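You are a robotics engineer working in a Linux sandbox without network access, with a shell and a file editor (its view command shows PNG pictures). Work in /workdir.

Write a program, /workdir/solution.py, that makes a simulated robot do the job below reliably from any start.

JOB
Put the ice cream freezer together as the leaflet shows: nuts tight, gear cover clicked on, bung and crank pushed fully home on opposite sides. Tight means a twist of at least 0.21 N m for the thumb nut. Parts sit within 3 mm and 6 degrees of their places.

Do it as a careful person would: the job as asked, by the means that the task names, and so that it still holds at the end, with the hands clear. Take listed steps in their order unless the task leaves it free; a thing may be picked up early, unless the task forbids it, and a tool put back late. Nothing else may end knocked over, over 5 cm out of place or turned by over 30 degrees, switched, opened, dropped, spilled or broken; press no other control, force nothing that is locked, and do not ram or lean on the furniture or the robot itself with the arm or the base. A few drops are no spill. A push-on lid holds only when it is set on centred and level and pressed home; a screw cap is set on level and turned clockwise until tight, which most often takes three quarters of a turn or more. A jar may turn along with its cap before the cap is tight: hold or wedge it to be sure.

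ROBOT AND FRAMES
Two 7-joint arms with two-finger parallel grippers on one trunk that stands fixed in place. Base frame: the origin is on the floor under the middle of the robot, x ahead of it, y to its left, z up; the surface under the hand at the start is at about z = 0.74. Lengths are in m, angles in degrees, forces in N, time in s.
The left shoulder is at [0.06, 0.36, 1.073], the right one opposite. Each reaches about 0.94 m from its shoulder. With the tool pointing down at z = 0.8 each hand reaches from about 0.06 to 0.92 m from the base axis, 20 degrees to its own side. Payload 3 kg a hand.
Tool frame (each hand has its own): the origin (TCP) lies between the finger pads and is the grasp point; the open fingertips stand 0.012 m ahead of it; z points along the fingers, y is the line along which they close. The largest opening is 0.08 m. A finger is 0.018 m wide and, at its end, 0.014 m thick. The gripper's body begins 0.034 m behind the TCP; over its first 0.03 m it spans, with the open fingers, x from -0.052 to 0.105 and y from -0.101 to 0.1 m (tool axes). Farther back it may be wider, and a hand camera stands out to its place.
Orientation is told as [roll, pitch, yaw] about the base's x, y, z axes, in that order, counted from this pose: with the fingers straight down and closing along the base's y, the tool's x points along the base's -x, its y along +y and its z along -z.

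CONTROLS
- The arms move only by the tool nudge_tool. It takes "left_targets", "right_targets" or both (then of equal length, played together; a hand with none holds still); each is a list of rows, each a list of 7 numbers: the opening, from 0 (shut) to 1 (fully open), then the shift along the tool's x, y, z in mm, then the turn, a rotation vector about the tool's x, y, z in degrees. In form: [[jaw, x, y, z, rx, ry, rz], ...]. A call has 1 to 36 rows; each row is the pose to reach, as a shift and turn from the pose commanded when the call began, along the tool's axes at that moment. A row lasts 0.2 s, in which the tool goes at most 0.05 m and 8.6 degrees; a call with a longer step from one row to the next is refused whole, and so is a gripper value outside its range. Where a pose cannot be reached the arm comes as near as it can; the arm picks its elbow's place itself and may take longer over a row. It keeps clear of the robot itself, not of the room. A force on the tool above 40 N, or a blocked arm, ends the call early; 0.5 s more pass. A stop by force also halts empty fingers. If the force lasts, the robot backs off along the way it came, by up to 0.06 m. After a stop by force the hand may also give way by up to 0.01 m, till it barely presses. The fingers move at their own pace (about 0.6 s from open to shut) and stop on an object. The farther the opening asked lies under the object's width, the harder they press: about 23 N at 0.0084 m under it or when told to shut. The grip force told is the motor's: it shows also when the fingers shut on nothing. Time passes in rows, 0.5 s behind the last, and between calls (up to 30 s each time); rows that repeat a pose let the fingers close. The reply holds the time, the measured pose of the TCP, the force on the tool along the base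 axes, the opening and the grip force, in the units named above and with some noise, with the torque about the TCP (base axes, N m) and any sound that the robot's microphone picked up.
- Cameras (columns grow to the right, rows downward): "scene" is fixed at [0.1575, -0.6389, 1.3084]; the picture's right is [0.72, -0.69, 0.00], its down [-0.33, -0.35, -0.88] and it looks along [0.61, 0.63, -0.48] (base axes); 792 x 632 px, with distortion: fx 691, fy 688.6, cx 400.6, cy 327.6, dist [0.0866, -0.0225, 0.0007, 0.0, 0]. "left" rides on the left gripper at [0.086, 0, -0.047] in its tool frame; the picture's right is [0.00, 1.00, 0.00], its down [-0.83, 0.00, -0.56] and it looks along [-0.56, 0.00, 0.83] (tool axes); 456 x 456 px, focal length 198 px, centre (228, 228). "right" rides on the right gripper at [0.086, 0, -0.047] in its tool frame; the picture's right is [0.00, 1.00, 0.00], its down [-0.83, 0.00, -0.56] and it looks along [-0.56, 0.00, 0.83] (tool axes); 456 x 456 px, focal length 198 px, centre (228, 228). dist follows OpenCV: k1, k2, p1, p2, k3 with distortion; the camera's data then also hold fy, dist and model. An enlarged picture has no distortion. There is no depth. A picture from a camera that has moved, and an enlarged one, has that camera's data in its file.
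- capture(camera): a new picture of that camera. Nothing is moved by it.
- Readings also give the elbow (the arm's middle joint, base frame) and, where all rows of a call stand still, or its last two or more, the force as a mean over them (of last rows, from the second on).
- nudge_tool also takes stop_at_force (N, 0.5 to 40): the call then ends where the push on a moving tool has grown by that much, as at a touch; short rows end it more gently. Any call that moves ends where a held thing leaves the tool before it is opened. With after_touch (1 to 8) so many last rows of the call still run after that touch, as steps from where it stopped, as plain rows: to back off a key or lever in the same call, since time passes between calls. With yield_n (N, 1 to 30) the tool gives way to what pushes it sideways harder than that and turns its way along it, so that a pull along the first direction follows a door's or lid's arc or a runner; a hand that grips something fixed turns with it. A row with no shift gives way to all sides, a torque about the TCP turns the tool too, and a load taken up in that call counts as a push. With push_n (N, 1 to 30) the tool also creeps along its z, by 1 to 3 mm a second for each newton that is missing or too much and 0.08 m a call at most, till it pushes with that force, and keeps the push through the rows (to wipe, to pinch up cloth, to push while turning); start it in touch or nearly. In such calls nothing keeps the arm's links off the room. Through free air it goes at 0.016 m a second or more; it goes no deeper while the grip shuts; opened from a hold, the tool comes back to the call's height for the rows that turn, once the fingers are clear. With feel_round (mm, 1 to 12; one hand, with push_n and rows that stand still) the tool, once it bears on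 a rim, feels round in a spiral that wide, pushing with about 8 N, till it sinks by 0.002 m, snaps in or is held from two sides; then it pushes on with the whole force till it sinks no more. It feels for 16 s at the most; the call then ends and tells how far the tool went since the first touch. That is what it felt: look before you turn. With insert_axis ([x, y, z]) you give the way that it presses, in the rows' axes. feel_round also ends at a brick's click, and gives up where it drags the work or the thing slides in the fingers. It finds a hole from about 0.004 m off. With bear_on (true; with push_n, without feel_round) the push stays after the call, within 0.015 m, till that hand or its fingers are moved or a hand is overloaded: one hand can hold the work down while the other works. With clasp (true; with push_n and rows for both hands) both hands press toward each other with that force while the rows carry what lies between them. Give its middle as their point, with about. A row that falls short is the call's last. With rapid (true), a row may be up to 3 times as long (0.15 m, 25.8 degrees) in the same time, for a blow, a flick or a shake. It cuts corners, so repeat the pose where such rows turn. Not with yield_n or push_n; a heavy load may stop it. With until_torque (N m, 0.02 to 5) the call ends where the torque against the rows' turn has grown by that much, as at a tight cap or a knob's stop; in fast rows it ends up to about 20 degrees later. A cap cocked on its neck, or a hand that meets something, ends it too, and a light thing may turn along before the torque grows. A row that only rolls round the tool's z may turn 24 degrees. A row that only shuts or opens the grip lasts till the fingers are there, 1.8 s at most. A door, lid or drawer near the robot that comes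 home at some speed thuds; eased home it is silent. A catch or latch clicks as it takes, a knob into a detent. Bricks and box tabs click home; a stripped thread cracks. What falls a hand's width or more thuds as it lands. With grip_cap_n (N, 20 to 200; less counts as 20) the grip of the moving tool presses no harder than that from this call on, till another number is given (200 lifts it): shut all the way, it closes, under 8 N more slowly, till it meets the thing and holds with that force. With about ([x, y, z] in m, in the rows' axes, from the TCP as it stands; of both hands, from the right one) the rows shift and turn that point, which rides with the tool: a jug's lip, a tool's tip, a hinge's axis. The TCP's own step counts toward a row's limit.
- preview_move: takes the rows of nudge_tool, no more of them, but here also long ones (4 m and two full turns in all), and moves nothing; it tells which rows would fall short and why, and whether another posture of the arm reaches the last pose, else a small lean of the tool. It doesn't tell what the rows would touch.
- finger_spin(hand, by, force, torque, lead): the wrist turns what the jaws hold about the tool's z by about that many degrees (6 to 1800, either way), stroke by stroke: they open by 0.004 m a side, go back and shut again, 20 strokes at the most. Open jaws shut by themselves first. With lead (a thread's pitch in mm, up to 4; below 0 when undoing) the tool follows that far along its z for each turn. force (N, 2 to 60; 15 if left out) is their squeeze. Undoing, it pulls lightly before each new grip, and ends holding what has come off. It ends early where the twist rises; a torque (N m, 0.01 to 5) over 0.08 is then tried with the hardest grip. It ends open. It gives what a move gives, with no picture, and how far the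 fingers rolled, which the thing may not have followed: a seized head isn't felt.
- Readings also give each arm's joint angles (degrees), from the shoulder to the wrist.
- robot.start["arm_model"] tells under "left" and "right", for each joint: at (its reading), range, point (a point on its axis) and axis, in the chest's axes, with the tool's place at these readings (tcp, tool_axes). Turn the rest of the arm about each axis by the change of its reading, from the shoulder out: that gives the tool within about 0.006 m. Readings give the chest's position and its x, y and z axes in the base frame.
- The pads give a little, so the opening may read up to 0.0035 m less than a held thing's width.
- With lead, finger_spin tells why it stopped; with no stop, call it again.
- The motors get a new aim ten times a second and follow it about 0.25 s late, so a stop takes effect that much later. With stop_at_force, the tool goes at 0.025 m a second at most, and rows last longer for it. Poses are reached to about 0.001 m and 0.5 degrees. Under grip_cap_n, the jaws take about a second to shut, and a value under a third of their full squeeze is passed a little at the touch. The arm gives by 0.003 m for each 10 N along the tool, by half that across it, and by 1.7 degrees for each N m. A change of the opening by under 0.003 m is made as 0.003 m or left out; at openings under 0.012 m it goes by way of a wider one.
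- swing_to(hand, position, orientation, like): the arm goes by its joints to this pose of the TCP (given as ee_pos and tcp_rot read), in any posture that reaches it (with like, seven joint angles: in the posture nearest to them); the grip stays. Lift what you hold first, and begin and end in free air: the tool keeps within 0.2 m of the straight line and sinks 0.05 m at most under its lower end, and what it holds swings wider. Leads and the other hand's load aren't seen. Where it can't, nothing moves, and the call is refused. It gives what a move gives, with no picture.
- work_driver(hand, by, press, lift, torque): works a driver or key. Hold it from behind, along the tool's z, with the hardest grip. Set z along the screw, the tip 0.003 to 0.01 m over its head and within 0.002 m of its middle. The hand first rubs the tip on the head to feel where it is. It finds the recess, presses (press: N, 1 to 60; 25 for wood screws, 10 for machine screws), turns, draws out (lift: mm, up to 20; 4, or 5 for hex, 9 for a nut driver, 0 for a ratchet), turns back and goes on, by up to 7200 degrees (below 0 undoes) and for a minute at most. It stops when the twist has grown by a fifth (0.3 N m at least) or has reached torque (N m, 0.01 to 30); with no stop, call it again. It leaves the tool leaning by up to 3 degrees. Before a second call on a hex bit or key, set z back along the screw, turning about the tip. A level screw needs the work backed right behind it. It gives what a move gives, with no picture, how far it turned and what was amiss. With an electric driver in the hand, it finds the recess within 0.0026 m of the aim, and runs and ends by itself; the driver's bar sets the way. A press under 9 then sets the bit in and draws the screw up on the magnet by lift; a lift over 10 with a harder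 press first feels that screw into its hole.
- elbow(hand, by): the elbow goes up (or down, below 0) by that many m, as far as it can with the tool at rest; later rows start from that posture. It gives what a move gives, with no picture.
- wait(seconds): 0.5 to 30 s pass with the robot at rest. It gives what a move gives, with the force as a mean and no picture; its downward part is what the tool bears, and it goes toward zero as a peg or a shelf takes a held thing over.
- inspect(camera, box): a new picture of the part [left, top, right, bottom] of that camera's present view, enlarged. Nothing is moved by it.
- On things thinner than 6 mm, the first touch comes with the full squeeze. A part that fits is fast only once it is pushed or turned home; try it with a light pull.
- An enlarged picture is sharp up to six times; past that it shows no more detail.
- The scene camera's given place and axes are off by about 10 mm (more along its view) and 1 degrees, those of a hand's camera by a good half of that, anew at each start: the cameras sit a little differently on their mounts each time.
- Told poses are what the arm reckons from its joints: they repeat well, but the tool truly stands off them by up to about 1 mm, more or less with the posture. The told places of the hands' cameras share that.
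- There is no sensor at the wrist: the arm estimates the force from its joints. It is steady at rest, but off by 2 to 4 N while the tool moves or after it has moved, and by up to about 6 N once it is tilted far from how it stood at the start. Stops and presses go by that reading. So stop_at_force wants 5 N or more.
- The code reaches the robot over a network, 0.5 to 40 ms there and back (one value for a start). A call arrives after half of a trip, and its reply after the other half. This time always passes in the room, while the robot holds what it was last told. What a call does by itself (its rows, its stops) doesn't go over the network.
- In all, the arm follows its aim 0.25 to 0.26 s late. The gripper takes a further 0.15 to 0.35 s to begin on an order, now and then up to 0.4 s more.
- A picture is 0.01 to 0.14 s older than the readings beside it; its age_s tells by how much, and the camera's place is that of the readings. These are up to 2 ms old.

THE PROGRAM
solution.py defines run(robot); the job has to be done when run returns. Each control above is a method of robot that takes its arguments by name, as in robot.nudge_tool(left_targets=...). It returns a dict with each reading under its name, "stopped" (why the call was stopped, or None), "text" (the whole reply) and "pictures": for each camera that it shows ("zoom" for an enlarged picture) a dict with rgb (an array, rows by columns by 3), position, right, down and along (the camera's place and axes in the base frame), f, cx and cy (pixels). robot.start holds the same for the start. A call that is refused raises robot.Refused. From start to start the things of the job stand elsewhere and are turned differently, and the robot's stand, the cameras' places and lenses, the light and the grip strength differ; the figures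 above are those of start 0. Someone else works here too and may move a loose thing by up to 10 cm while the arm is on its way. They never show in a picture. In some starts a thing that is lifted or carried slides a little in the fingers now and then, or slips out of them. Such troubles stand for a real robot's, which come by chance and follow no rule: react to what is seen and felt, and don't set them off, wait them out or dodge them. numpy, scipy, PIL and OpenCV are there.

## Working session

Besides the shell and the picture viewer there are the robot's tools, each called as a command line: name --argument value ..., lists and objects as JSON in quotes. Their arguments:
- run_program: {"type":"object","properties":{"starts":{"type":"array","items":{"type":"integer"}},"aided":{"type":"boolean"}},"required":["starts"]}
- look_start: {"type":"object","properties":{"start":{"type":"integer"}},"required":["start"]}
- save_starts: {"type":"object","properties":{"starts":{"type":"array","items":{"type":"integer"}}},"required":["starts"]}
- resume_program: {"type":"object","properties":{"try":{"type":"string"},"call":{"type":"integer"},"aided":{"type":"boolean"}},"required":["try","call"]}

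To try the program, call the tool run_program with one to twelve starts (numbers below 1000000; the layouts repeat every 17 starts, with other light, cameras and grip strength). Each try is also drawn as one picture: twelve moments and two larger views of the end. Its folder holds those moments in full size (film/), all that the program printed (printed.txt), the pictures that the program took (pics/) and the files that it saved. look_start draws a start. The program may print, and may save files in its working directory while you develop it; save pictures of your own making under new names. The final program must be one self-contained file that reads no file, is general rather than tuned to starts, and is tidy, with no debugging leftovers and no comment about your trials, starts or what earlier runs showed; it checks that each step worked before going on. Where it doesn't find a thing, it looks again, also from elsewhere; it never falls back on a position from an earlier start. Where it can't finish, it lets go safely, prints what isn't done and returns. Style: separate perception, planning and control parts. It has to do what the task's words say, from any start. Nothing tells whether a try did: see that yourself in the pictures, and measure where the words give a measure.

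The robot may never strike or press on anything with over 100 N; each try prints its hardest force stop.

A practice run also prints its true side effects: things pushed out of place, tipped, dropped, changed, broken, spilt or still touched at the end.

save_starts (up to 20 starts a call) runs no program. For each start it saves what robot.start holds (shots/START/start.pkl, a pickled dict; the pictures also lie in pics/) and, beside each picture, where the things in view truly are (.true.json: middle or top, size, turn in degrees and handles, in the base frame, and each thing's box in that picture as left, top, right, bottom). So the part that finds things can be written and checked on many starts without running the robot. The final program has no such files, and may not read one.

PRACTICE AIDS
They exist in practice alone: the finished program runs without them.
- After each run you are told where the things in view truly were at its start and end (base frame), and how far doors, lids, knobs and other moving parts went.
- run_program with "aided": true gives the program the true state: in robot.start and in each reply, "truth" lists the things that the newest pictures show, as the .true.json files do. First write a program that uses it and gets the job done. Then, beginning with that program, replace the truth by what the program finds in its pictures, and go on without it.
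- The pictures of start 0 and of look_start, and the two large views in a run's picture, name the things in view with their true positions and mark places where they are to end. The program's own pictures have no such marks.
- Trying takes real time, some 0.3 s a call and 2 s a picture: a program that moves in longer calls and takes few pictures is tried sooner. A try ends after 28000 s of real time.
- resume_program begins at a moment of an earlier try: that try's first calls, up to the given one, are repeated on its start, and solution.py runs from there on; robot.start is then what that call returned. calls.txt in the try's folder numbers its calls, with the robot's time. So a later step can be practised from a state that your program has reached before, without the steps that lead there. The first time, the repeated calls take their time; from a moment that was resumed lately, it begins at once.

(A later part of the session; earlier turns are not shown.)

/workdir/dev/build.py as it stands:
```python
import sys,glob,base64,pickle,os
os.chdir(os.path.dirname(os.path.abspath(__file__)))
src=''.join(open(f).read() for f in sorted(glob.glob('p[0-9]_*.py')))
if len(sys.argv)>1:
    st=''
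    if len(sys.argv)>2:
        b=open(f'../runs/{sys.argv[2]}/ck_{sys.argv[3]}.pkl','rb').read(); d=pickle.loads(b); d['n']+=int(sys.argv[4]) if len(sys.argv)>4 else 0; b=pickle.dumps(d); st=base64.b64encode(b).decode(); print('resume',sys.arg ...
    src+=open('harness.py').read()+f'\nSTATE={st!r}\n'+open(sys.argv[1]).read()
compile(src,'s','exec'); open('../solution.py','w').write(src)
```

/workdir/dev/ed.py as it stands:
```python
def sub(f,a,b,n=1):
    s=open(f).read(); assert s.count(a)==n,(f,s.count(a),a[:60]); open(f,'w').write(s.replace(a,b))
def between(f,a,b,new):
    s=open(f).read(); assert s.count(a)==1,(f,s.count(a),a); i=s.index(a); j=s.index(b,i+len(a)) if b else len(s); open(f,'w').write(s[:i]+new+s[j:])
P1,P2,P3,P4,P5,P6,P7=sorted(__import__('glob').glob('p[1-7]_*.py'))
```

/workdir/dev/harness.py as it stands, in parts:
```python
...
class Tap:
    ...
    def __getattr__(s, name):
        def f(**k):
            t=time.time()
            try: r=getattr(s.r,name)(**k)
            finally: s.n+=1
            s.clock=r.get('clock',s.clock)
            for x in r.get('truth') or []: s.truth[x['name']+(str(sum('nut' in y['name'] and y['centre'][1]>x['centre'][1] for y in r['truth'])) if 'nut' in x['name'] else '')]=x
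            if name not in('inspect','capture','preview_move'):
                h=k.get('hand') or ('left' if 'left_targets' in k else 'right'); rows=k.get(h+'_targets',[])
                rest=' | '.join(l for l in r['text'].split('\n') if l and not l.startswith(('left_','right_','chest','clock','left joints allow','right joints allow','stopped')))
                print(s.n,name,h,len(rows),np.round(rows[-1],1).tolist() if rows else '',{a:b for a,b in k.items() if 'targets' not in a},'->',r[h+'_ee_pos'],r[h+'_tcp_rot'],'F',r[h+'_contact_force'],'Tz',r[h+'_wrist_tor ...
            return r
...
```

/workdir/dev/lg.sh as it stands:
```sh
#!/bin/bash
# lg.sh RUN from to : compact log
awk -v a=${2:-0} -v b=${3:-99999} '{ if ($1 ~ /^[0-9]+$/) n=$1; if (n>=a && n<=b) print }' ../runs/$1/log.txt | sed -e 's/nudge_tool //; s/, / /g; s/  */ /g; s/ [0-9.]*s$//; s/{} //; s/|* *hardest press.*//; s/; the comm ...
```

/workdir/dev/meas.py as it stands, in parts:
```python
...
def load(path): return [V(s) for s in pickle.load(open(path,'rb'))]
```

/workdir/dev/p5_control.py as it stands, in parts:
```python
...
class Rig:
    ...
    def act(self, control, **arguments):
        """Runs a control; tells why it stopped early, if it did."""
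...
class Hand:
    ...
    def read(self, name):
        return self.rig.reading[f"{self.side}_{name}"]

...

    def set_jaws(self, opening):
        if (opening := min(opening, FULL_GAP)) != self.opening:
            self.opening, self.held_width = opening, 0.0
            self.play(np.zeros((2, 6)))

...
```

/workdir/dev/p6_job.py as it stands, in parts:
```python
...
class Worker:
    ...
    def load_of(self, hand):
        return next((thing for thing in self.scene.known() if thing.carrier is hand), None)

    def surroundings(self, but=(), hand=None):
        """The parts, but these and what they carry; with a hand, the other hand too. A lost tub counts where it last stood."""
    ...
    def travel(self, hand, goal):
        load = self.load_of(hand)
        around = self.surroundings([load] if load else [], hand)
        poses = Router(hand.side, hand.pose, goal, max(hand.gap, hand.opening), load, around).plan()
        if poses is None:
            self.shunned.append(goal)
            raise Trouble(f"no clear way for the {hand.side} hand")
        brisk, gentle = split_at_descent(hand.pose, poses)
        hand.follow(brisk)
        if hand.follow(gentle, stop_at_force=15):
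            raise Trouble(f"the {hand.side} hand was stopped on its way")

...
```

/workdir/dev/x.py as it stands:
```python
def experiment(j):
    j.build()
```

run_program --starts '[57,58,59,60,61,62,63,64,65,66,67,68]'

```text
start 57: the program ran to its end; ended at 1113 s after 588 calls; force stops 0; side effects: none; picture: runs/042_start57/film.png
truly, at the start (base frame, m): wooden freezer tub middle [0.765, 0.087, 0.839], turned -103.0 degrees; cream can middle [0.816, 0.3, 0.81], turned -71.0 degrees; dasher middle [0.91, 0.447, 0.841], turned -118.0 degrees; can lid middle [0.681, 0.3, 0.754], turned -86.0 degrees; gear frame middle [0.775, -0.149, 0.755], turned -90.0 degrees; drive gear middle [0.62, 0.436, 0.751], turned -95.0 degrees; freezer crank middle [0.608, -0.152, 0.752], turned -93.0 degrees; wooden bung middle [0.598, 0.29, 0.75], turned -99.0 degrees; gear cover middle [0.846, -0.301, 0.761], turned -4.0 degrees; thumb nut middle [0.566, 0.124, 0.747], turned -12.0 degrees; thumb nut middle [0.593, 0.008, 0.747], turned -19.0 degrees
truly, at the end (base frame, m): wooden freezer tub middle [0.696, 0.086, 0.839], turned -130.0 degrees; cream can middle [0.698, 0.088, 0.824], turned -65.0 degrees; can lid middle [0.698, 0.088, 0.9], turned -80.0 degrees; gear frame middle [0.675, 0.062, 0.933], turned -129.0 degrees; freezer crank middle [0.613, -0.014, 0.903], turned -130.0 degrees; wooden bung middle [0.768, 0.173, 0.845], turned -130.0 degrees; gear cover middle [0.697, 0.089, 0.956], turned 1.0 degrees; thumb nut middle [0.618, 0.155, 0.935], turned -14.0 degrees; thumb nut middle [0.778, 0.022, 0.935], turned -33.0 degrees
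515 ['crank'] the crank is not home
538 ['crank'] the crank is not home
561 ['crank'] the crank is not home
ALL DONE

start 58: the program ran to its end; ended at 1095 s after 593 calls; force stops 0; side effects: none; picture: runs/042_start58/film.png
truly, at the start (base frame, m): wooden freezer tub middle [0.772, 0.095, 0.839], turned -85.0 degrees; cream can middle [0.821, 0.287, 0.81], turned -95.0 degrees; dasher middle [0.909, 0.438, 0.841], turned -80.0 degrees; can lid middle [0.691, 0.303, 0.754], turned -83.0 degrees; gear frame middle [0.825, -0.127, 0.755], turned -93.0 degrees; drive gear middle [0.671, 0.443, 0.751], turned -125.0 degrees; freezer crank middle [0.631, -0.285, 0.752], turned -94.0 degrees; wooden bung middle [0.594, 0.246, 0.75], turned -81.0 degrees; gear cover middle [0.788, -0.313, 0.761], turned -25.0 degrees; thumb nut middle [0.557, 0.179, 0.747], turned -6.0 degrees; thumb nut middle [0.576, -0.015, 0.747], turned 32.0 degrees
truly, at the end (base frame, m): wooden freezer tub middle [0.668, 0.051, 0.839], turned -138.0 degrees; cream can middle [0.67, 0.054, 0.824], turned -97.0 degrees; dasher middle [0.67, 0.054, 0.855], turned -137.0 degrees; can lid middle [0.67, 0.053, 0.9], turned -84.0 degrees; gear frame middle [0.645, 0.03, 0.933], turned -138.0 degrees; drive gear middle [0.669, 0.054, 0.939], turned -138.0 degrees; freezer crank middle [0.631, -0.285, 0.752], turned -94.0 degrees; wooden bung middle [0.751, 0.127, 0.845], turned -138.0 degrees; gear cover middle [0.725, -0.17, 0.761], turned -27.0 degrees; thumb nut middle [0.6, 0.13, 0.935], turned -34.0 degrees; thumb nut middle [0.74, -0.024, 0.935], turned 39.0 degrees
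113 ['can'] the can is not where it should be
239 ['first nut'] the load slipped out of the right hand
241 ['first nut'] the first nut is not where it should be
466 ['cover'] the right arm fell short
470 ['cover'] the load slipped out of the right hand
472 ['cover'] the cover is not where it should be
493 ['cover'] the right arm fell short
511 ['cover'] the right arm fell short
530 ['cover'] the right arm fell short
548 ['cover'] the right arm fell short
566 ['cover'] the right arm fell short
584 ['cover'] the right arm fell short
STOP 584 Trouble('the right arm fell short') ['build:2183', 'persist:2058', 'g:2616', 'fit:2195', 'insert:2446', 'travel:1819', 'follow:1727']

start 59: the program ran to its end; ended at 971 s after 503 calls; force stops 0; side effects: none; picture: runs/042_start59/film.png
truly, at the start (base frame, m): wooden freezer tub middle [0.751, 0.118, 0.839], turned -88.0 degrees; cream can middle [0.815, 0.307, 0.81], turned -95.0 degrees; dasher middle [0.755, 0.465, 0.841], turned -71.0 degrees; can lid middle [0.612, 0.324, 0.754], turned -88.0 degrees; gear frame middle [0.763, -0.119, 0.755], turned -95.0 degrees; drive gear middle [0.615, 0.467, 0.751], turned -78.0 degrees; freezer crank middle [0.672, -0.289, 0.752], turned -108.0 degrees; wooden bung middle [0.586, 0.189, 0.75], turned -67.0 degrees; gear cover middle [0.842, -0.271, 0.761], turned 15.0 degrees; thumb nut middle [0.567, 0.135, 0.747], turned 17.0 degrees; thumb nut middle [0.555, 0.08, 0.747], turned 3.0 degrees; dasher block middle [0.755, 0.465, 0.751], turned -71.0 degrees
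truly, at the end (base frame, m): wooden freezer tub middle [0.669, 0.051, 0.839], turned -136.0 degrees; cream can middle [0.671, 0.053, 0.824], turned -95.0 degrees; dasher middle [0.672, 0.053, 0.855], turned -136.0 degrees; can lid middle [0.671, 0.053, 0.9], turned -90.0 degrees; gear frame middle [0.646, 0.029, 0.933], turned -136.0 degrees; drive gear middle [0.671, 0.053, 0.939], turned -47.0 degrees; freezer crank middle [0.672, -0.289, 0.752], turned -108.0 degrees; wooden bung middle [0.751, 0.129, 0.845], turned -136.0 degrees; gear cover middle [0.67, 0.053, 0.957], turned 14.0 degrees; thumb nut middle [0.6, 0.129, 0.935], turned -4.0 degrees; thumb nut middle [0.743, -0.022, 0.935], turned -5.0 degrees
413 ['gear'] the gear is not where it should be
477 ['cover'] the right arm fell short
481 ['cover'] the right arm fell short
485 ['cover'] the right arm fell short
488 ['cover'] the right arm fell short
491 ['cover'] the right arm fell short
494 ['cover'] the right arm fell short
497 ['cover'] the right arm fell short
500 ['cover'] the right arm fell short
STOP 500 Trouble('the right arm fell short') ['build:2183', 'persist:2058', 'g:2616', 'fit:2196', 'secure:2464', 'press_home:2477', 'reach:1838', 'travel:1819', 'follow:1727']

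start 60: the program ran to its end; ended at 1155 s after 595 calls; force stops 0; side effects: none; picture: runs/042_start60/film.png
truly, at the start (base frame, m): wooden freezer tub middle [0.805, 0.082, 0.839], turned -97.0 degrees; cream can middle [0.951, 0.278, 0.81], turned -92.0 degrees; dasher middle [0.778, 0.322, 0.841], turned -83.0 degrees; can lid middle [0.649, 0.325, 0.754], turned -96.0 degrees; gear frame middle [0.775, -0.149, 0.755], turned -90.0 degrees; drive gear middle [0.57, 0.434, 0.751], turned -92.0 degrees; freezer crank middle [0.709, -0.24, 0.752], turned -63.0 degrees; wooden bung middle [0.561, 0.25, 0.75], turned -100.0 degrees; gear cover middle [0.839, -0.3, 0.761], turned 3.0 degrees; thumb nut middle [0.558, 0.128, 0.747], turned -11.0 degrees; thumb nut middle [0.614, 0.124, 0.747], turned 11.0 degrees; dasher block middle [0.778, 0.322, 0.751], turned -83.0 degrees
truly, at the end (base frame, m): wooden freezer tub middle [0.676, 0.061, 0.839], turned -134.0 degrees; cream can middle [0.678, 0.064, 0.824], turned 176.0 degrees; dasher middle [0.678, 0.063, 0.855], turned -134.0 degrees; can lid middle [0.677, 0.063, 0.9], turned -96.0 degrees; gear frame middle [0.654, 0.039, 0.933], turned -134.0 degrees; freezer crank middle [0.586, -0.032, 0.903], turned -134.0 degrees; wooden bung middle [0.754, 0.142, 0.845], turned -134.0 degrees; gear cover middle [0.678, 0.063, 0.956], turned 2.0 degrees; thumb nut middle [0.603, 0.136, 0.935], turned 6.0 degrees; thumb nut middle [0.752, -0.009, 0.935], turned 2.0 degrees
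333 ['second nut'] the load slipped out of the right hand
335 ['second nut'] the second nut is not where it should be
ALL DONE

start 61: the program ran to its end; ended at 1021 s after 540 calls; force stops 0; side effects: none; picture: runs/042_start61/film.png
truly, at the start (base frame, m): wooden freezer tub middle [0.794, 0.096, 0.839], turned -75.0 degrees; cream can middle [0.801, 0.306, 0.81], turned -92.0 degrees; dasher middle [0.784, 0.479, 0.841], turned -116.0 degrees; can lid middle [0.678, 0.329, 0.754], turned -98.0 degrees; gear frame middle [0.749, -0.135, 0.755], turned -89.0 degrees; drive gear middle [0.567, 0.42, 0.751], turned -93.0 degrees; freezer crank middle [0.713, -0.326, 0.752], turned -122.0 degrees; wooden bung middle [0.614, 0.133, 0.75], turned -72.0 degrees; gear cover middle [0.882, -0.268, 0.761], turned -8.0 degrees; thumb nut middle [0.579, 0.184, 0.747], turned -2.0 degrees; thumb nut middle [0.575, 0.062, 0.747], turned -24.0 degrees
truly, at the end (base frame, m): wooden freezer tub middle [0.672, 0.063, 0.839], turned -130.0 degrees; cream can middle [0.674, 0.066, 0.824], turned -87.0 degrees; can lid middle [0.674, 0.065, 0.9], turned -92.0 degrees; gear frame middle [0.652, 0.039, 0.933], turned -129.0 degrees; freezer crank middle [0.59, -0.037, 0.903], turned -129.0 degrees; wooden bung middle [0.743, 0.15, 0.845], turned -130.0 degrees; gear cover middle [0.674, 0.065, 0.956], turned -2.0 degrees; thumb nut middle [0.593, 0.132, 0.935], turned -10.0 degrees; thumb nut middle [0.754, -0.001, 0.935], turned 18.0 degrees
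63 ['bung'] the load slipped out of the left hand
64 ['bung'] the second nut is not where it should be
478 ['crank'] the load slipped out of the right hand
481 ['crank'] the crank is not where it should be
ALL DONE

start 62: the program ran to its end; ended at 1105 s after 560 calls; force stops 0; side effects: none; picture: runs/042_start62/film.png
truly, at the start (base frame, m): wooden freezer tub middle [0.752, 0.082, 0.839], turned -84.0 degrees; cream can middle [0.775, 0.306, 0.81], turned -105.0 degrees; dasher middle [0.791, 0.455, 0.841], turned -116.0 degrees; can lid middle [0.631, 0.356, 0.754], turned -95.0 degrees; gear frame middle [0.767, -0.137, 0.755], turned -87.0 degrees; drive gear middle [0.631, 0.467, 0.751], turned -81.0 degrees; freezer crank middle [0.694, -0.236, 0.752], turned -113.0 degrees; wooden bung middle [0.559, 0.254, 0.75], turned -93.0 degrees; gear cover middle [0.854, -0.298, 0.761], turned 25.0 degrees; thumb nut middle [0.681, 0.245, 0.747], turned 2.0 degrees; thumb nut middle [0.577, 0.106, 0.747], turned -31.0 degrees
truly, at the end (base frame, m): wooden freezer tub middle [0.674, 0.058, 0.839], turned -136.0 degrees; cream can middle [0.677, 0.061, 0.824], turned -105.0 degrees; dasher middle [0.677, 0.061, 0.855], turned -135.0 degrees; can lid middle [0.676, 0.061, 0.9], turned -98.0 degrees; gear frame middle [0.652, 0.036, 0.933], turned -135.0 degrees; drive gear middle [0.678, 0.061, 0.939], turned -45.0 degrees; freezer crank middle [0.582, -0.032, 0.903], turned -135.0 degrees; wooden bung middle [0.754, 0.137, 0.845], turned -136.0 degrees; gear cover middle [0.676, 0.06, 0.956], turned 25.0 degrees; thumb nut middle [0.603, 0.135, 0.935], turned -49.0 degrees; thumb nut middle [0.749, -0.014, 0.935],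 turned -24.0 degrees
312 ['second nut'] the second nut is not where it should be
498 ['crank'] the crank is not where it should be
ALL DONE

start 63: the program ran to its end; ended at 537 s after 234 calls; force stops 0; side effects: none; picture: runs/042_start63/film.png
truly, at the start (base frame, m): wooden freezer tub middle [0.788, 0.062, 0.839], turned -85.0 degrees; cream can middle [0.792, 0.278, 0.81], turned -82.0 degrees; dasher middle [0.877, 0.457, 0.841], turned -81.0 degrees; can lid middle [0.656, 0.347, 0.754], turned -91.0 degrees; gear frame middle [0.775, -0.149, 0.755], turned -90.0 degrees; drive gear middle [0.766, 0.49, 0.751], turned -78.0 degrees; freezer crank middle [0.672, -0.167, 0.752], turned -103.0 degrees; wooden bung middle [0.643, 0.228, 0.75], turned -100.0 degrees; gear cover middle [0.823, -0.313, 0.761], turned -12.0 degrees; thumb nut middle [0.62, 0.128, 0.747], turned -3.0 degrees; thumb nut middle [0.59, 0.077, 0.747], turned 32.0 degrees
truly, at the end (base frame, m): 
53 ['bung'] the second nut is not where it should be
83 ['bung'] the bung is not where it should be
83 ['bung'] no grasp serves for the bung
109 ['bung'] the bung was not found
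131 ['bung'] the bung was not found
153 ['bung'] the bung was not found
179 ['bung'] the bung was not found
206 ['bung'] the bung was not found
232 ['bung'] the bung was not found
STOP 232 Trouble('the bung was not found') ['build:2183', 'persist:2058', 'g:2616', 'fit:2188', 'find_lost:2233', 'search:1924']

start 64: the program ran to its end; ended at 1041 s after 552 calls; force stops 0; side effects: none; picture: runs/042_start64/film.png
truly, at the start (base frame, m): wooden freezer tub middle [0.787, 0.097, 0.839], turned -79.0 degrees; cream can middle [0.802, 0.298, 0.81], turned -99.0 degrees; dasher middle [0.822, 0.452, 0.841], turned -75.0 degrees; can lid middle [0.642, 0.351, 0.754], turned -72.0 degrees; gear frame middle [0.667, -0.161, 0.755], turned -98.0 degrees; drive gear middle [0.634, 0.474, 0.751], turned -91.0 degrees; freezer crank middle [0.628, -0.272, 0.752], turned -73.0 degrees; wooden bung middle [0.557, 0.244, 0.75], turned -108.0 degrees; gear cover middle [0.78, -0.322, 0.761], turned -15.0 degrees; thumb nut middle [0.605, 0.116, 0.747], turned -9.0 degrees; thumb nut middle [0.577, 0.002, 0.747], turned 3.0 degrees
truly, at the end (base frame, m): wooden freezer tub middle [0.673, 0.056, 0.839], turned -134.0 degrees; can lid middle [0.676, 0.058, 0.9], turned -72.0 degrees; gear frame middle [0.651, 0.035, 0.933], turned -134.0 degrees; freezer crank middle [0.583, -0.036, 0.903], turned -134.0 degrees; gear cover middle [0.675, 0.06, 0.956], turned -14.0 degrees; thumb nut middle [0.6, 0.131, 0.935], turned -27.0 degrees; thumb nut middle [0.75, -0.014, 0.935], turned -28.0 degrees
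ALL DONE

start 65: the program ran to its end; ended at 1166 s after 611 calls; force stops 0; side effects: none; picture: runs/042_start65/film.png
truly, at the start (base frame, m): wooden freezer tub middle [0.792, 0.074, 0.839], turned -102.0 degrees; cream can middle [0.818, 0.277, 0.81], turned -95.0 degrees; dasher middle [0.839, 0.441, 0.841], turned -96.0 degrees; can lid middle [0.685, 0.32, 0.754], turned -75.0 degrees; gear frame middle [0.775, -0.149, 0.755], turned -90.0 degrees; drive gear middle [0.621, 0.459, 0.751], turned -113.0 degrees; freezer crank middle [0.628, -0.245, 0.752], turned -64.0 degrees; wooden bung middle [0.568, 0.257, 0.75], turned -78.0 degrees; gear cover middle [0.869, -0.308, 0.761], turned -8.0 degrees; thumb nut middle [0.569, 0.148, 0.747], turned 3.0 degrees; thumb nut middle [0.611, 0.053, 0.747], turned 26.0 degrees
truly, at the end (base frame, m): wooden freezer tub middle [0.674, 0.056, 0.839], turned -137.0 degrees; cream can middle [0.677, 0.058, 0.824], turned -97.0 degrees; can lid middle [0.676, 0.058, 0.9], turned -78.0 degrees; gear frame middle [0.651, 0.035, 0.933], turned -137.0 degrees; freezer crank middle [0.579, -0.031, 0.903], turned -137.0 degrees; wooden bung middle [0.756, 0.133, 0.845], turned -137.0 degrees; gear cover middle [0.676, 0.059, 0.956], turned -9.0 degrees; thumb nut middle [0.605, 0.134, 0.935], turned -5.0 degrees; thumb nut middle [0.747, -0.018, 0.935], turned 58.0 degrees
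510 ['crank'] the tub is not where it should be
547 ['crank'] the tub is not where it should be
ALL DONE

start 66: the program ran to its end; ended at 893 s after 479 calls; force stops 1, the hardest at 40 N; side effects: none; picture: runs/042_start66/film.png
truly, at the start (base frame, m): wooden freezer tub middle [0.786, 0.077, 0.839], turned -85.0 degrees; cream can middle [0.847, 0.308, 0.81], turned -94.0 degrees; dasher middle [0.863, 0.454, 0.841], turned -60.0 degrees; can lid middle [0.669, 0.331, 0.754], turned -98.0 degrees; gear frame middle [0.791, -0.142, 0.755], turned -90.0 degrees; drive gear middle [0.651, 0.435, 0.751], turned -94.0 degrees; freezer crank middle [0.712, -0.317, 0.752], turned -61.0 degrees; wooden bung middle [0.561, 0.14, 0.75], turned -67.0 degrees; gear cover middle [0.857, -0.311, 0.761], turned 15.0 degrees; thumb nut middle [0.624, 0.139, 0.747], turned -6.0 degrees; thumb nut middle [0.594, 0.05, 0.747], turned -15.0 degrees
truly, at the end (base frame, m): wooden freezer tub middle [0.675, 0.053, 0.839], turned -136.0 degrees; dasher middle [0.678, 0.055, 0.855], turned -143.0 degrees; can lid middle [0.677, 0.054, 0.9], turned -107.0 degrees; gear frame middle [0.653, 0.031, 0.933], turned -136.0 degrees; drive gear middle [0.651, 0.435, 0.751], turned -94.0 degrees; freezer crank middle [0.712, -0.317, 0.752], turned -61.0 degrees; wooden bung middle [0.756, 0.131, 0.845], turned -136.0 degrees; gear cover middle [0.857, -0.311, 0.761], turned 15.0 degrees; thumb nut middle [0.61, 0.24, 0.747], turned -6.0 degrees; thumb nut middle [0.75, -0.02, 0.935], turned 6.0 degrees
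50 ['bung'] the left hand was stopped: stopped in row 1 (left hand): the force on the tool passed its limit at 40 N (the readings are from after the stop); the commanded pose is now the measured one
338 ['second nut'] the second nut is not where it should be
358 ['second nut'] the second nut is not where it should be
378 ['second nut'] the second nut is not where it should be
398 ['second nut'] the second nut is not where it should be
417 ['second nut'] the second nut is not where it should be
436 ['second nut'] the second nut is not where it should be
455 ['second nut'] the second nut is not where it should be
475 ['second nut'] the second nut is not where it should be
STOP 475 Trouble('the second nut is not where it should be') ['build:2183', 'persist:2058', 'g:2616', 'fit:2195', 'insert:2445', 'pick_up:1970', 'g:2616', 'grip:1939']

start 67: the program ran to its end; ended at 935 s after 486 calls; force stops 0; side effects: none; picture: runs/042_start67/film.png
truly, at the start (base frame, m): wooden freezer tub middle [0.801, 0.073, 0.839], turned -95.0 degrees; cream can middle [0.818, 0.307, 0.81], turned -102.0 degrees; dasher middle [0.776, 0.457, 0.841], turned -74.0 degrees; can lid middle [0.682, 0.309, 0.754], turned -87.0 degrees; gear frame middle [0.735, -0.138, 0.755], turned -91.0 degrees; drive gear middle [0.626, 0.473, 0.751], turned -64.0 degrees; freezer crank middle [0.66, -0.313, 0.752], turned -80.0 degrees; wooden bung middle [0.564, 0.263, 0.75], turned -68.0 degrees; gear cover middle [0.898, -0.302, 0.761], turned -4.0 degrees; thumb nut middle [0.606, 0.141, 0.747], turned 19.0 degrees; thumb nut middle [0.605, 0.084, 0.747], turned -35.0 degrees
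truly, at the end (base frame, m): wooden freezer tub middle [0.671, 0.051, 0.839], turned -136.0 degrees; can lid middle [0.672, 0.052, 0.9], turned -83.0 degrees; gear frame middle [0.649, 0.028, 0.933], turned -136.0 degrees; drive gear middle [0.673, 0.051, 0.939], turned -45.0 degrees; freezer crank middle [0.66, -0.313, 0.752], turned -80.0 degrees; wooden bung middle [0.751, 0.129, 0.845], turned -136.0 degrees; gear cover middle [0.673, 0.052, 0.957], turned -5.0 degrees; thumb nut middle [0.6, 0.127, 0.935], turned 9.0 degrees; thumb nut middle [0.745, -0.022, 0.935], turned -48.0 degrees
31 ['bung'] the first nut is not where it should be
460 ['cover'] the right arm fell short
464 ['cover'] the right arm fell short
468 ['cover'] the right arm fell short
471 ['cover'] the right arm fell short
474 ['cover'] the right arm fell short
477 ['cover'] the right arm fell short
480 ['cover'] the right arm fell short
483 ['cover'] the right arm fell short
STOP 483 Trouble('the right arm fell short') ['build:2183', 'persist:2058', 'g:2616', 'fit:2196', 'secure:2464', 'press_home:2477', 'reach:1838', 'travel:1819', 'follow:1727']

start 68: the program ran to its end; ended at 1226 s after 641 calls; force stops 0; side effects: none; picture: runs/042_start68/film.png
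truly, at the start (base frame, m): wooden freezer tub middle [0.77, 0.102, 0.839], turned -94.0 degrees; cream can middle [0.816, 0.296, 0.81], turned -102.0 degrees; dasher middle [0.861, 0.423, 0.841], turned -85.0 degrees; can lid middle [0.674, 0.299, 0.754], turned -87.0 degrees; gear frame middle [0.75, -0.122, 0.755], turned -95.0 degrees; drive gear middle [0.661, 0.439, 0.751], turned -73.0 degrees; freezer crank middle [0.599, -0.276, 0.752], turned -83.0 degrees; wooden bung middle [0.583, 0.291, 0.75], turned -81.0 degrees; gear cover middle [0.788, -0.272, 0.761], turned 33.0 degrees; thumb nut middle [0.577, 0.187, 0.747], turned 31.0 degrees; thumb nut middle [0.595, 0.122, 0.747], turned -29.0 degrees; dasher block middle [0.861, 0.423, 0.751], turned -85.0 degrees
truly, at the end (base frame, m): wooden freezer tub middle [0.665, 0.054, 0.839], turned -133.0 degrees; cream can middle [0.667, 0.057, 0.824], turned -99.0 degrees; dasher middle [0.666, 0.057, 0.855], turned -133.0 degrees; can lid middle [0.666, 0.057, 0.9], turned -95.0 degrees; gear frame middle [0.643, 0.032, 0.933], turned -133.0 degrees; drive gear middle [0.666, 0.058, 0.939], turned -44.0 degrees; freezer crank middle [0.599, -0.276, 0.752], turned -83.0 degrees; wooden bung middle [0.742, 0.136, 0.845], turned -133.0 degrees; gear cover middle [0.763, -0.174, 0.761], turned 37.0 degrees; thumb nut middle [0.591, 0.128, 0.935], turned 5.0 degrees; thumb nut middle [0.742, -0.015, 0.935], turned -17.0 degrees
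32 ['bung'] the load slipped out of the left hand
33 ['bung'] the first nut is not where it should be
439 ['second nut'] the second nut is not home
511 ['cover'] the load slipped out of the right hand
513 ['cover'] the cover is not where it should be
534 ['cover'] the right arm fell short
553 ['cover'] the right arm fell short
571 ['cover'] the right arm fell short
589 ['cover'] the right arm fell short
592 ['cover'] the load slipped out of the right hand
593 ['cover'] the cover is not where it should be
614 ['cover'] the right arm fell short
632 ['cover'] the right arm fell short
STOP 632 Trouble('the right arm fell short') ['build:2183', 'persist:2058', 'g:2616', 'fit:2195', 'insert:2446', 'travel:1819', 'follow:1727']
635 ['cover'] the load slipped out of the right hand
636 ['cover'] the cover is not where it should be
```

```bash
cd /workdir/dev; ./lg.sh 042_start59 466 482 330 | grep -v "^ "; echo; ./lg.sh 042_start58 456 471 330 | grep -v "^ "
```

```text
466 right 3 [0.0 -4.1 -0.1 -19.6 0.0 0.0 0.0] -> [0.8425 -0.2705 0.8118] [-0.4 -11.9 45.1] F [0.7 0.8 -3.1] Tz 0.01 gap 0.0223 44 t 912.6
# agree cover [0.86 0.76] right [ 8.7 -0.2 40.4] rot [ 171.7 -8.6 -134.4] v134
468 right 22 [0.0 -145.8 348.4 -171.0 -0.1 -0.2 1.4] -> [0.6715 0.0513 1.0092] [0.2 -12.5 43.8] F [-1.1 1.0 -0.1] Tz 0.16 gap 0.0223 44 t 918.2
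469 right 1 [0.0 -0.1 1.3 2.5 0.2 0.4 0.1] {'stop_at_force': 10} -> [0.6716 0.0528 1.0073] [0.2 -12.0 43.7] F [-1.5 0.8 -1.5] Tz 0.14 gap 0.0223 44 t 919.0
# agree cover [0.84 0.89] right [ 9.4 -0.4 40.9] rot [ 171.6 -8.9 -134.3] v135
# agree tub [0.82 0.72] [671.4 52.7 739.8] rot [ -0.1 0.1 -136.5] v137
# agree frame [0.79 0.93] tub [ 0.3 -0.6 178.1] rot [-0.1 -0. 0.2] v139
472 right 1 [0.0 0.4 1.0 0.4 0.5 -0.3 -0.1] {'stop_at_force': 10} -> [0.6707 0.0538 1.0062] [-0.4 -12.0 43.4] F [-0.7 0.3 -0.8] Tz 0.1 gap 0.0223 44 t 920.1
473 right 22 [0.0 7.0 -0.1 31.6 -0.2 -0.3 -0.4] {'stop_at_force': 15.0} -> [0.6709 0.0538 0.9785] [-0.4 -12.5 43.7] F [1.6 -0.9 7.4] Tz 0.25 gap 0.0223 44 t 925.1
## [473] release cover [-0.6 -0.1 1.7] rot [ 0.1 -0.2 134.9]
474 right 2 [0.5 0.0 0.0 0.0 0.0 0.0 0.0] -> [0.6709 0.0538 0.9787] [-0.4 -12.5 43.7] F [-0.3 -1.4 -1.4] Tz 0.26 gap 0.0383 0 t 926.8
475 right 2 [0.5 -3.2 -0.1 -14.6 0.0 0.0 0.0] -> [0.6709 0.0533 0.9888] [-0.4 -12.5 43.7] F [-1.3 0.2 -4.2] Tz -0.01 gap 0.0383 0 t 927.8
476 right 2 [0.5 -5.4 -0.2 -24.4 0.0 0.0 0.0] -> [0.6702 0.0528 1.0136] [-0.4 -12.5 43.7] F [0.3 -0.5 -1.8] Tz -0.06 gap 0.0383 0 t 928.7
477 right 3 [0.2 1.8 -0.4 11.4 -0.5 12.5 -1.3] -> [0.6706 0.0527 1.0121] [-0.3 -10.8 44.2] F [-0.3 -0.4 -1.3] Tz -0.05 gap 0.0142 0 t 929.9 right hand out of reach approached as far as the arm can: row 2 (row 2: joint 1 at its end (1 is at the shoulder); short by 0.007 m and 8.0 degrees)
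## [477] TROUBLE the right arm fell short ['secure' 'press_home' 'reach' 'travel' 'follow']
## [477] checkpoint recover_477
478 wait right 0 {'seconds': 1} -> [0.6704 0.0529 1.0122] [-0.3 -10.8 44.2] F [-0.5 -0.2 -1.2] Tz -0.03 gap 0.0142 0 t 931.5
479 left 2 [0.9 0.0 0.0 0.0 0.0 0.0 0.0] -> [0.4216 0.5003 1.1206] [0.1 5.1 -25.1] F [0.4 0.4 -2.0] Tz -0.17 gap 0.0725 0 t 932.6
480 right 2 [0.3 0.0 0.0 0.0 0.0 0.0 0.0] -> [0.6704 0.053 1.0121] [-0.3 -10.8 44.2] F [-0.5 -0.1 -1.3] Tz -0.02 gap 0.0263 0 t 933.9
## [480] checkpoint cover_480
481 right 5 [0.2 1.5 -0.5 10.0 2.5 10.6 29.1] -> [0.6708 0.0518 1.0119] [-0.4 -10.3 43.0] F [-0.7 -0.9 -1.5] Tz 0.01 gap 0.0142 0 t 935.2 right hand out of reach approached as far as the arm can: row 2 (row 2: joint 1 at its end (1 is at the shoulder); short by 0.004 m and 10.0 degrees)
## [481] TROUBLE the right arm fell short ['secure' 'press_home' 'reach' 'travel' 'follow']
## [481] checkpoint recover_481
482 wait right 0 {'seconds': 1} -> [0.6708 0.0518 1.012] [-0.4 -10.3 43.0] F [-0.7 -0.8 -1.5] Tz 0.0 gap 0.0142 0 t 936.7

456 right 7 [0.6 -171.6 4.8 91.0 3.2 -2.0 -43.2] -> [0.5646 -0.4269 1.0152] [0.0 3.4 68.5] F [-1.8 -0.1 -0.2] Tz 0.18 gap 0.0462 0 t 839.8
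457 right 10 [0.6 -196.1 -167.2 151.8 2.0 -3.0 -66.5] {'stop_at_force': 15} -> [0.7888 -0.3146 0.8527] [0.0 -0.2 134.7] F [-1.1 -0.7 0.3] Tz 0.29 gap 0.0462 0 t 852.3
# agree cover [0.85 0.9 ] [ 787.6 -312.4 740. ] rot [-0. -0. 0.] v141
459 right 2 [0.6 -2.3 -0.6 35.7 -0.0 0.2 -0.3] -> [0.7887 -0.3123 0.8175] [0.0 -0.2 135.2] F [0.1 0.6 0.8] Tz 0.08 gap 0.0462 0 t 853.4
460 right 2 [0.6 -0.6 0.9 27.5 0.0 0.2 0.2] {'stop_at_force': 10} -> [0.7869 -0.312 0.7901] [0.0 0.3 135.1] F [-1.1 -0.4 0.6] Tz 0.17 gap 0.0462 0 t 855.0
461 right 1 [0.6 0.7 -0.2 8.1 -0.0 -0.3 0.1] {'stop_at_force': 10} -> [0.7878 -0.3131 0.7815] [0.0 -0.1 134.7] F [-1.2 0.3 0.5] Tz 0.23 gap 0.0462 0 t 856.0
462 right 2 [0.0 0.0 0.0 0.0 0.0 0.0 0.0] -> [0.7877 -0.3131 0.7815] [0.0 -0.1 134.7] F [-1.2 0.0 0.1] Tz 0.23 gap 0.0223 43 t 857.6
463 right 3 [0.0 -0.0 0.0 -10.0 0.0 0.0 0.0] -> [0.7884 -0.3126 0.7918] [0.0 -0.1 134.7] F [-0.9 -1.0 0.3] Tz -0.01 gap 0.0223 43 t 858.7
464 right 3 [0.0 -0.0 0.0 -20.0 0.0 0.0 0.0] -> [0.7881 -0.3127 0.8118] [0.0 -0.1 134.7] F [-0.1 -1.2 -0.3] Tz 0.11 gap 0.0223 43 t 859.8
# agree cover [0.88 0.89] right [-0.3 -0.5 41.4] rot [179. 0.9 -45.1] v142
466 right 23 [0.0 -341.3 -172.3 -194.7 0.2 -1.4 2.3] -> [0.6873 -0.0054 1.0119] [-0.3 -1.0 132.9] F [-0.3 -0.1 0.3] Tz 0.09 gap 0.0223 43 t 864.9 right hand out of reach approached as far as the arm can: row 20 (row 20: joint 1 at its end (1 is at the shoulder); short by 0.015 m and 0.0 degrees)
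## [466] TROUBLE the right arm fell short ['_run_code' 'fit' 'insert' 'travel' 'follow']
## [466] checkpoint recover_466
467 wait right 0 {'seconds': 1} -> [0.6874 -0.0055 1.012] [-0.3 -1.1 133.0] F [-0.1 0.1 0.2] Tz 0.09 gap 0.0223 43 t 866.5
468 left 2 [0.9 0.0 0.0 0.0 0.0 0.0 0.0] -> [0.4207 0.5006 1.1184] [-0.3 4.9 -25.3] F [1.8 -1.8 0.9] Tz -0.02 gap 0.0725 0 t 867.8
## [468] set_down cover [ 787.6 -312.4 740. ] rot [-0. -0. 0.]
469 right 3 [0.0 67.0 30.9 8.9 -0.1 -0.0 -0.5] -> [0.7099 -0.076 1.0008] [-0.3 -1.5 133.5] F [-0.4 -0.5 0.4] Tz 0.08 gap 0.0223 42 t 869.2
470 right 15 [0.0 231.2 107.9 187.9 -0.3 0.2 -1.4] {'stop_at_force': 15} -> [0.7512 -0.202 0.9833] [-0.3 -1.0 134.0] F [-0.7 -0.2 -0.4] Tz 0.16 gap 0.0 30 t 875.0 stopped in row 5 (right hand): the held thing left the tool heard: thud
## [470] TROUBLE the load slipped out of the right hand ['recover' 'set_down' 'travel' 'follow' 'play']
## [470] checkpoint recover_470
471 wait right 0 {'seconds': 1} -> [0.7512 -0.202 0.9833] [-0.3 -1.0 134.0] F [-0.9 -0.2 -0.4] Tz 0.17 gap 0.0 29 t 876.5
```

```bash
cd /workdir/dev; python3 - <<'E'
import pickle,glob,re,numpy as np
for r in ('042_start58','042_start59','042_start64','033_start51'):
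    print(r)
    for f in sorted(glob.glob(f'../runs/{r}/ck_*.pkl'),key=lambda f:int(re.findall(r'_(\d+)\.pkl',f)[0]))[:17]:
        R=pickle.load(open(f,'rb'))['reading']
        print('  ',f.split('ck_')[1][:-4].ljust(14),np.round(R['right_joint angles']).astype(int),R['right_ee_pos'],R['right_elbow'],'|',np.round(R['left_joint angles']).astype(int))
st=pickle.load(open('../shots/0/start.pkl','rb'))
for s in('left','right'):
    m=st['arm_model'][s]; print(s,m if not isinstance(m,dict) else {k:v for k,v in m.items()})
E
```

```text
042_start58
   bung_20        [26 20  3 85  9 79 72] [0.6199, -0.0201, 1.1197] [0.223, -0.275, 1.3431] | [  6 -30 -22 139 -14  74 -34]
   can_96         [  7 -31 -23 138 -15  75 -33] [0.4207, -0.4999, 1.1207] [-0.0309, -0.4031, 1.3839] | [ -20   25   40  111  -20   52 -105]
   recover_113    [ 24 -36 -36 138 -23  78 -26] [0.4214, -0.5004, 1.1195] [-0.0389, -0.456, 1.369] | [-18  48  31  71 -24  67  28]
   can_117        [ 24 -36 -36 138 -23  78 -26] [0.4215, -0.5003, 1.1195] [-0.0389, -0.456, 1.369] | [-19  46  33  67 -24  73  28]
   dasher_148     [ 23 -36 -36 138 -23  78 -26] [0.4215, -0.5003, 1.1195] [-0.0389, -0.456, 1.369] | [ -7  34  42  92 -24  63  57]
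   lid_170        [ 23 -36 -36 138 -23  78 -26] [0.4217, -0.5003, 1.1194] [-0.0389, -0.456, 1.369] | [-36  23  64 116 -22  36  -6]
   frame_200      [ 23 -35 -36 138 -23  78 -26] [0.4216, -0.5005, 1.1194] [-0.0387, -0.455, 1.3691] | [ -8  32  43  92 -24  65  41]
   firstnut_228   [ 61  22 -31 104  24  39 -28] [0.6434, 0.0242, 1.0328] [0.1871, -0.219, 1.3388] | [-42 -30  19 139   6  73 -52]
   recover_239    [ 49  26 -26 116  16  41 -92] [0.6102, -0.1193, 0.8804] [0.223, -0.229, 1.3229] | [-42 -30  19 139   6  73 -52]
   firstnut_243   [ 50  15 -28 112   8  55 -87] [0.6101, -0.12, 1.0] [0.186, -0.2699, 1.3602] | [-42 -30  19 139   6  73 -52]
   secondnut_326  [ 45  48 -32  58  24  80  48] [0.7365, -0.0143, 1.0371] [0.2901, -0.1929, 1.2339] | [-41 -30  19 139   6  73 -52]
   gear_424       [ 37 -43 -45 137 -31  83 -18] [0.4201, -0.4997, 1.1223] [-0.0422, -0.5111, 1.3439] | [-44  25  74 112 -26  63 -65]
   cover_454      [ 37 -43 -45 137 -31  83 -18] [0.4201, -0.4997, 1.1223] [-0.042, -0.51, 1.3449] | [-14  33  51  89 -27  71  -3]
   recover_466    [164 -72 -91  74 -72  94 -75] [0.6873, -0.0054, 1.0119] [0.3731, -0.3639, 1.167] | [-50 -32  26 139  10  74 -56]
   recover_470    [144 -74 -91  79 -74  92 -91] [0.7512, -0.202, 0.9833] [0.356, -0.4711, 1.156] | [-50 -32  26 139  10  74 -56]
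   cover_474      [145 -73 -90  78 -73  93 -91] [0.7514, -0.2023, 1.0001] [0.3551, -0.4679, 1.1628] | [-50 -32  26 139  10  74 -56]
   recover_493    [164 -72 -91  75 -73  93  16] [0.6849, -0.0039, 1.0122] [0.3721, -0.366, 1.1684] | [-50 -32  26 139  10  74 -56]
042_start59
   bung_20        [29 20  0 84 10 79 72] [0.6203, -0.0204, 1.1205] [0.222, -0.2719, 1.343] | [  6 -30 -22 138 -15  75 -34]
   can_110        [ 10 -32 -26 139 -17  75 -32] [0.4199, -0.5, 1.1202] [-0.0349, -0.4133, 1.381] | [  12   21    6  109   -3   50 -161]
   dasher_147     [ 27 -37 -38 138 -25  79 -23] [0.4211, -0.4993, 1.1208] [-0.042, -0.469, 1.364] | [21 26  8 94 -4 59 30]
   lid_169        [ 27 -37 -38 138 -25  79 -24] [0.4211, -0.4994, 1.1208] [-0.042, -0.469, 1.364] | [   5   28   26   86  -12   69 -102]
   frame_199      [ 27 -37 -38 138 -25  79 -24] [0.4214, -0.4995, 1.1209] [-0.0423, -0.4682, 1.364] | [  5  29  26  90 -14  64 -86]
   firstnut_227   [ 54  38 -30  72  19  75 -20] [0.6642, 0.0471, 1.0428] [0.2411, -0.1799, 1.276] | [-25 -28   4 139  -2  72 -45]
   secondnut_302  [ 70  45 -52  81  20  58  52] [0.7112, 0.0027, 1.0293] [0.209, -0.1399, 1.2629] | [-24 -28   4 139  -2  72 -45]
   gear_396       [ 51 -55 -52 136 -42  92  -8] [0.4183, -0.4992, 1.1207] [-0.0351, -0.5809, 1.2941] | [ -6  10  30 113  -6  59 -94]
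   recover_413    [ 51 -55 -52 136 -42  92  -8] [0.4183, -0.4992, 1.1207] [-0.035, -0.5801, 1.294] | [-21  26  10 124  -9  30 -82]
   gear_417       [ 51 -55 -52 136 -42  92  -8] [0.4182, -0.4992, 1.1207] [-0.035, -0.5801, 1.294] | [-23   8  13 120  -2  52 -87]
   cover_456      [ 51 -55 -52 136 -41  91  -8] [0.4183, -0.4992, 1.1207] [-0.0362, -0.5791, 1.2961] | [  1  27  31  90 -15  68 -10]
   recover_477    [164 -70 -94  82 -73  79  21] [0.6706, 0.0527, 1.0121] [0.3691, -0.3658, 1.177] | [-28 -28   8 139   0  73 -47]
   cover_480      [164 -70 -94  82 -73  79  21] [0.6704, 0.053, 1.0121] [0.3689, -0.3649, 1.178] | [-28 -28   8 139   0  73 -47]
   recover_481    [164 -74 -90  81 -78  83  22] [0.6708, 0.0518, 1.0119] [0.3751, -0.365, 1.161] | [-28 -28   8 139   0  73 -47]
   cover_484      [164 -74 -90  81 -78  83  23] [0.6708, 0.0519, 1.012] [0.374, -0.365, 1.1609] | [-28 -28   8 139   0  73 -47]
   recover_485    [164 -74 -90  81 -78  83  23] [0.6717, 0.0511, 1.0119] [0.374, -0.365, 1.1609] | [-28 -28   8 139   0  73 -47]
   cover_487      [164 -74 -90  81 -78  83  23] [0.6717, 0.0511, 1.012] [0.374, -0.365, 1.1609] | [-28 -28   8 139   0  73 -47]
042_start64
   bung_20        [25 20  4 84  9 78 72] [0.622, -0.0205, 1.1198] [0.225, -0.2761, 1.3421] | [  6 -30 -22 138 -14  75 -34]
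   can_133        [  7 -31 -23 139 -15  75 -33] [0.4198, -0.4998, 1.1203] [-0.0322, -0.403, 1.3831] | [ -36   38   62  107  -40   59 -138]
   dasher_170     [ 22 -36 -35 138 -23  78 -26] [0.4202, -0.4988, 1.12] [-0.041, -0.453, 1.369] | [-102  -50  111   91   49   73   16]
   lid_192        [ 22 -36 -35 138 -23  78 -26] [0.4203, -0.4985, 1.1201] [-0.041, -0.4531, 1.3699] | [-114  -37  127   85   30   73 -126]
   frame_222      [ 22 -35 -35 138 -23  78 -26] [0.4204, -0.4985, 1.12] [-0.0401, -0.453, 1.3698] | [-112  -41  124   88   35   70 -114]
   firstnut_250   [ 51  37 -25  72  15  74 -18] [0.6625, 0.0475, 1.0419] [0.2442, -0.1859, 1.28] | [-74 -43  45 138  25  79 -70]
   secondnut_331  [ 38  44 -20  60  14  78 -40] [0.7397, -0.0284, 1.0364] [0.2951, -0.213, 1.2448] | [-74 -43  44 138  24  79 -69]
   gear_446       [ 25 -36 -37 137 -24  79 -25] [0.4225, -0.4999, 1.1223] [-0.0381, -0.4611, 1.3679] | [-82 -46  91 112  48  75  22]
   cover_476      [ 25 -36 -37 137 -24  79 -25] [0.4225, -0.4999, 1.1223] [-0.038, -0.461, 1.3681] | [-104  -45  111   87   43   78  -42]
   crank_505      [  47   40  -21   63   14   80 -108] [0.6761, 0.0488, 1.0705] [0.2602, -0.1909, 1.268] | [-73 -41  44 138  23  78 -68]
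   recover_548    [ 34 -42 -44 137 -30  82 -19] [0.4185, -0.5007, 1.1194] [-0.0439, -0.5, 1.349] | [-20  46  65  77 -22  82 -94]
033_start51
   bung_20        [28 20  1 84  9 79 72] [0.6208, -0.0202, 1.1205] [0.223, -0.273, 1.3418] | [  6 -30 -22 138 -14  75 -34]
   can_108        [  9 -31 -25 138 -16  75 -32] [0.4211, -0.5002, 1.1189] [-0.0329, -0.4088, 1.3819] | [   1   22   18  109   -9   50 -156]
   dasher_145     [ 24 -36 -36 138 -24  78 -25] [0.4181, -0.5002, 1.1197] [-0.0431, -0.4588, 1.367] | [ 12  28  18  94 -10  60  48]
   lid_167        [ 24 -36 -36 138 -24  78 -25] [0.4186, -0.5001, 1.1196] [-0.0431, -0.4588, 1.367] | [ -7  12  33 117   0  34 -21]
   frame_197      [ 24 -36 -36 138 -24  78 -25] [0.4184, -0.5, 1.1198] [-0.0429, -0.4577, 1.3671] | [ 10  27  21  93 -10  62  33]
   firstnut_225   [ 53  38 -27  72  17  75 -19] [0.663, 0.0474, 1.0415] [0.2431, -0.1829, 1.2771] | [-16 -28  -3 139  -5  73 -42]
   secondnut_294  [ 42  46 -27  58  20  80 -27] [0.7393, -0.0253, 1.0364] [0.2931, -0.2021, 1.2381] | [-16 -28  -3 139  -5  73 -42]
   gear_372       [ 32 -40 -42 138 -28  80 -20] [0.4188, -0.5001, 1.1201] [-0.0448, -0.49, 1.354] | [ -12   12   37  111   -8   59 -151]
   cover_395      [ 32 -40 -42 138 -28  80 -20] [0.4189, -0.5001, 1.12] [-0.0451, -0.4891, 1.354] | [ 15  24  14  90  -6  67 -15]
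   crank_424      [  51   41  -29   63   19   80 -110] [0.6762, 0.048, 1.0708] [0.2539, -0.181, 1.2649] | [ -9 -28  -9 139  -8  73 -40]
   recover_466    [ 70  18 -42 104  13  63 -22] [0.5876, -0.0326, 1.0457] [0.1661, -0.2321, 1.3538] | [ -8 -28 -10 139  -8  74 -39]
left {'at': [4.16, -14.9, 5.14, 133.73, 1.49, 61.11, 8.38], 'range': [[-164.0, 164.0], [-99.0, 99.0], [-164.0, 164.0], [6.0, 174.0], [-164.0, 164.0], [-33.0, 179.0], [-209.0, 119.0]], 'point': [[0.06, 0.36, 0.0], [0.06, 0.36, 0.0], [-0.021, 0.3659, 0.3054], [0.0576, 0.3528, 0.3265], [0.4293, 0.2957, 0.2132], [0.4293, 0.2957, 0.2132], [0.5164, 0.2829, 0.1063]], 'axis': [[0.0, 0.0, -1.0], [0.0725, 0.9974, 0.0], [0.2565, -0.0187, -0.9664], [0.1585, 0.9871, 0.023], [-0.8662, 0.1279, 0.483], [0.1461, 0.9893, 0.0002], [-0.0002, -0.0002, 1.0]], 'slides': [False, False, False, False, False, False, False], 'tcp': [0.5164, 0.2829, 0.0063], 'tool_axes': [[-1.0, 0.0005, -0.0002], [0.0005, 1.0, 0.0002], [0.0002, 0.0002, -1.0]]}
right {'at': [11.32, 11.69, 4.63, 93.36, -1.04, 74.9, 16.23], 'range': [[-164.0, 164.0], [-99.0, 99.0], [-164.0, 164.0], [6.0, 174.0], [-164.0, 164.0], [-33.0, 179.0], [-209.0, 119.0]], 'point': [[0.06, -0.36, 0.0], [0.06, -0.36, 0.0], [0.1228, -0.3474, 0.3094], [0.2004, -0.3251, 0.2928], [0.5777, -0.2176, 0.273], [0.5777, -0.2176, 0.273], [0.6624, -0.1933, 0.1662]], 'axis': [[0.0, 0.0, 1.0], [-0.1962, 0.9806, 0.0], [0.1987, 0.0397, 0.9793], [-0.2731, 0.9618, 0.0164], [0.928, 0.2679, -0.2589], [-0.2777, 0.9607, -0.0012], [0.0019, -0.0007, -1.0]], 'slides': [False, False, False, False, False, False, False], 'tcp': [0.6626, -0.1933, 0.0662], 'tool_axes': [[-1.0, 0.0018, -0.0019], [0.0018, 1.0, -0.0007], [0.0019, -0.0007, -1.0]]}
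```

```bash
cd /workdir/dev; export OMP_NUM_THREADS=1; python3 - <<'E'
from ed import *
sub(P5,'''    def set_jaws(self, opening):''','''    def raise_elbow(self):
        """Brings the elbow back up, since it wanders aside over many moves till the shoulder runs out of range."""
        if abs(self.read("joint angles")[2]) > 18:
            self.rig.act("elbow", hand=self.side, by=0.2)

    def set_jaws(self, opening):''')
sub(P6,'''        load = self.load_of(hand)
        around = self.surroundings([load] if load else [], hand)
''','''        hand.raise_elbow()
        load = self.load_of(hand)
        around = self.surroundings([load] if load else [], hand)
''')
sub('harness.py',"""'Tz',r[h+'_wrist_torque'][2],""","""'J',np.round(r[h+'_joint angles'][:3]).astype(int).tolist(),""")
E
printf 'def experiment(j):\n    go_on(j,2)\n' > x.py; python3 build.py x.py 042_start59 cover_456
```

```text
resume 042_start59 call 456
```

resume_program --try "042_start59" --call 456

```text
start 59: the program ran to its end; ended at 1032 s after 78 calls; force stops 0; side effects: none; picture: runs/043_start59/film.png
truly, at the start (base frame, m): wooden freezer tub middle [0.751, 0.118, 0.839], turned -88.0 degrees; cream can middle [0.815, 0.307, 0.81], turned -95.0 degrees; dasher middle [0.755, 0.465, 0.841], turned -71.0 degrees; can lid middle [0.612, 0.324, 0.754], turned -88.0 degrees; gear frame middle [0.763, -0.119, 0.755], turned -95.0 degrees; drive gear middle [0.615, 0.467, 0.751], turned -78.0 degrees; freezer crank middle [0.672, -0.289, 0.752], turned -108.0 degrees; wooden bung middle [0.586, 0.189, 0.75], turned -67.0 degrees; gear cover middle [0.842, -0.271, 0.761], turned 15.0 degrees; thumb nut middle [0.567, 0.135, 0.747], turned 17.0 degrees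; thumb nut middle [0.555, 0.08, 0.747], turned 3.0 degrees; dasher block middle [0.755, 0.465, 0.751], turned -71.0 degrees
truly, at the end (base frame, m): wooden freezer tub middle [0.675, 0.057, 0.839], turned -136.0 degrees; cream can middle [0.677, 0.059, 0.824], turned -95.0 degrees; dasher middle [0.677, 0.059, 0.855], turned -136.0 degrees; can lid middle [0.677, 0.058, 0.9], turned -89.0 degrees; gear frame middle [0.652, 0.035, 0.933], turned -136.0 degrees; drive gear middle [0.677, 0.059, 0.939], turned -46.0 degrees; freezer crank middle [0.582, -0.034, 0.903], turned -136.0 degrees; wooden bung middle [0.756, 0.135, 0.845], turned -136.0 degrees; gear cover middle [0.676, 0.059, 0.956], turned 15.0 degrees; thumb nut middle [0.605, 0.134, 0.935], turned -3.0 degrees; thumb nut middle [0.749, -0.016, 0.935], turned -4.0 degrees
ALL DONE
```

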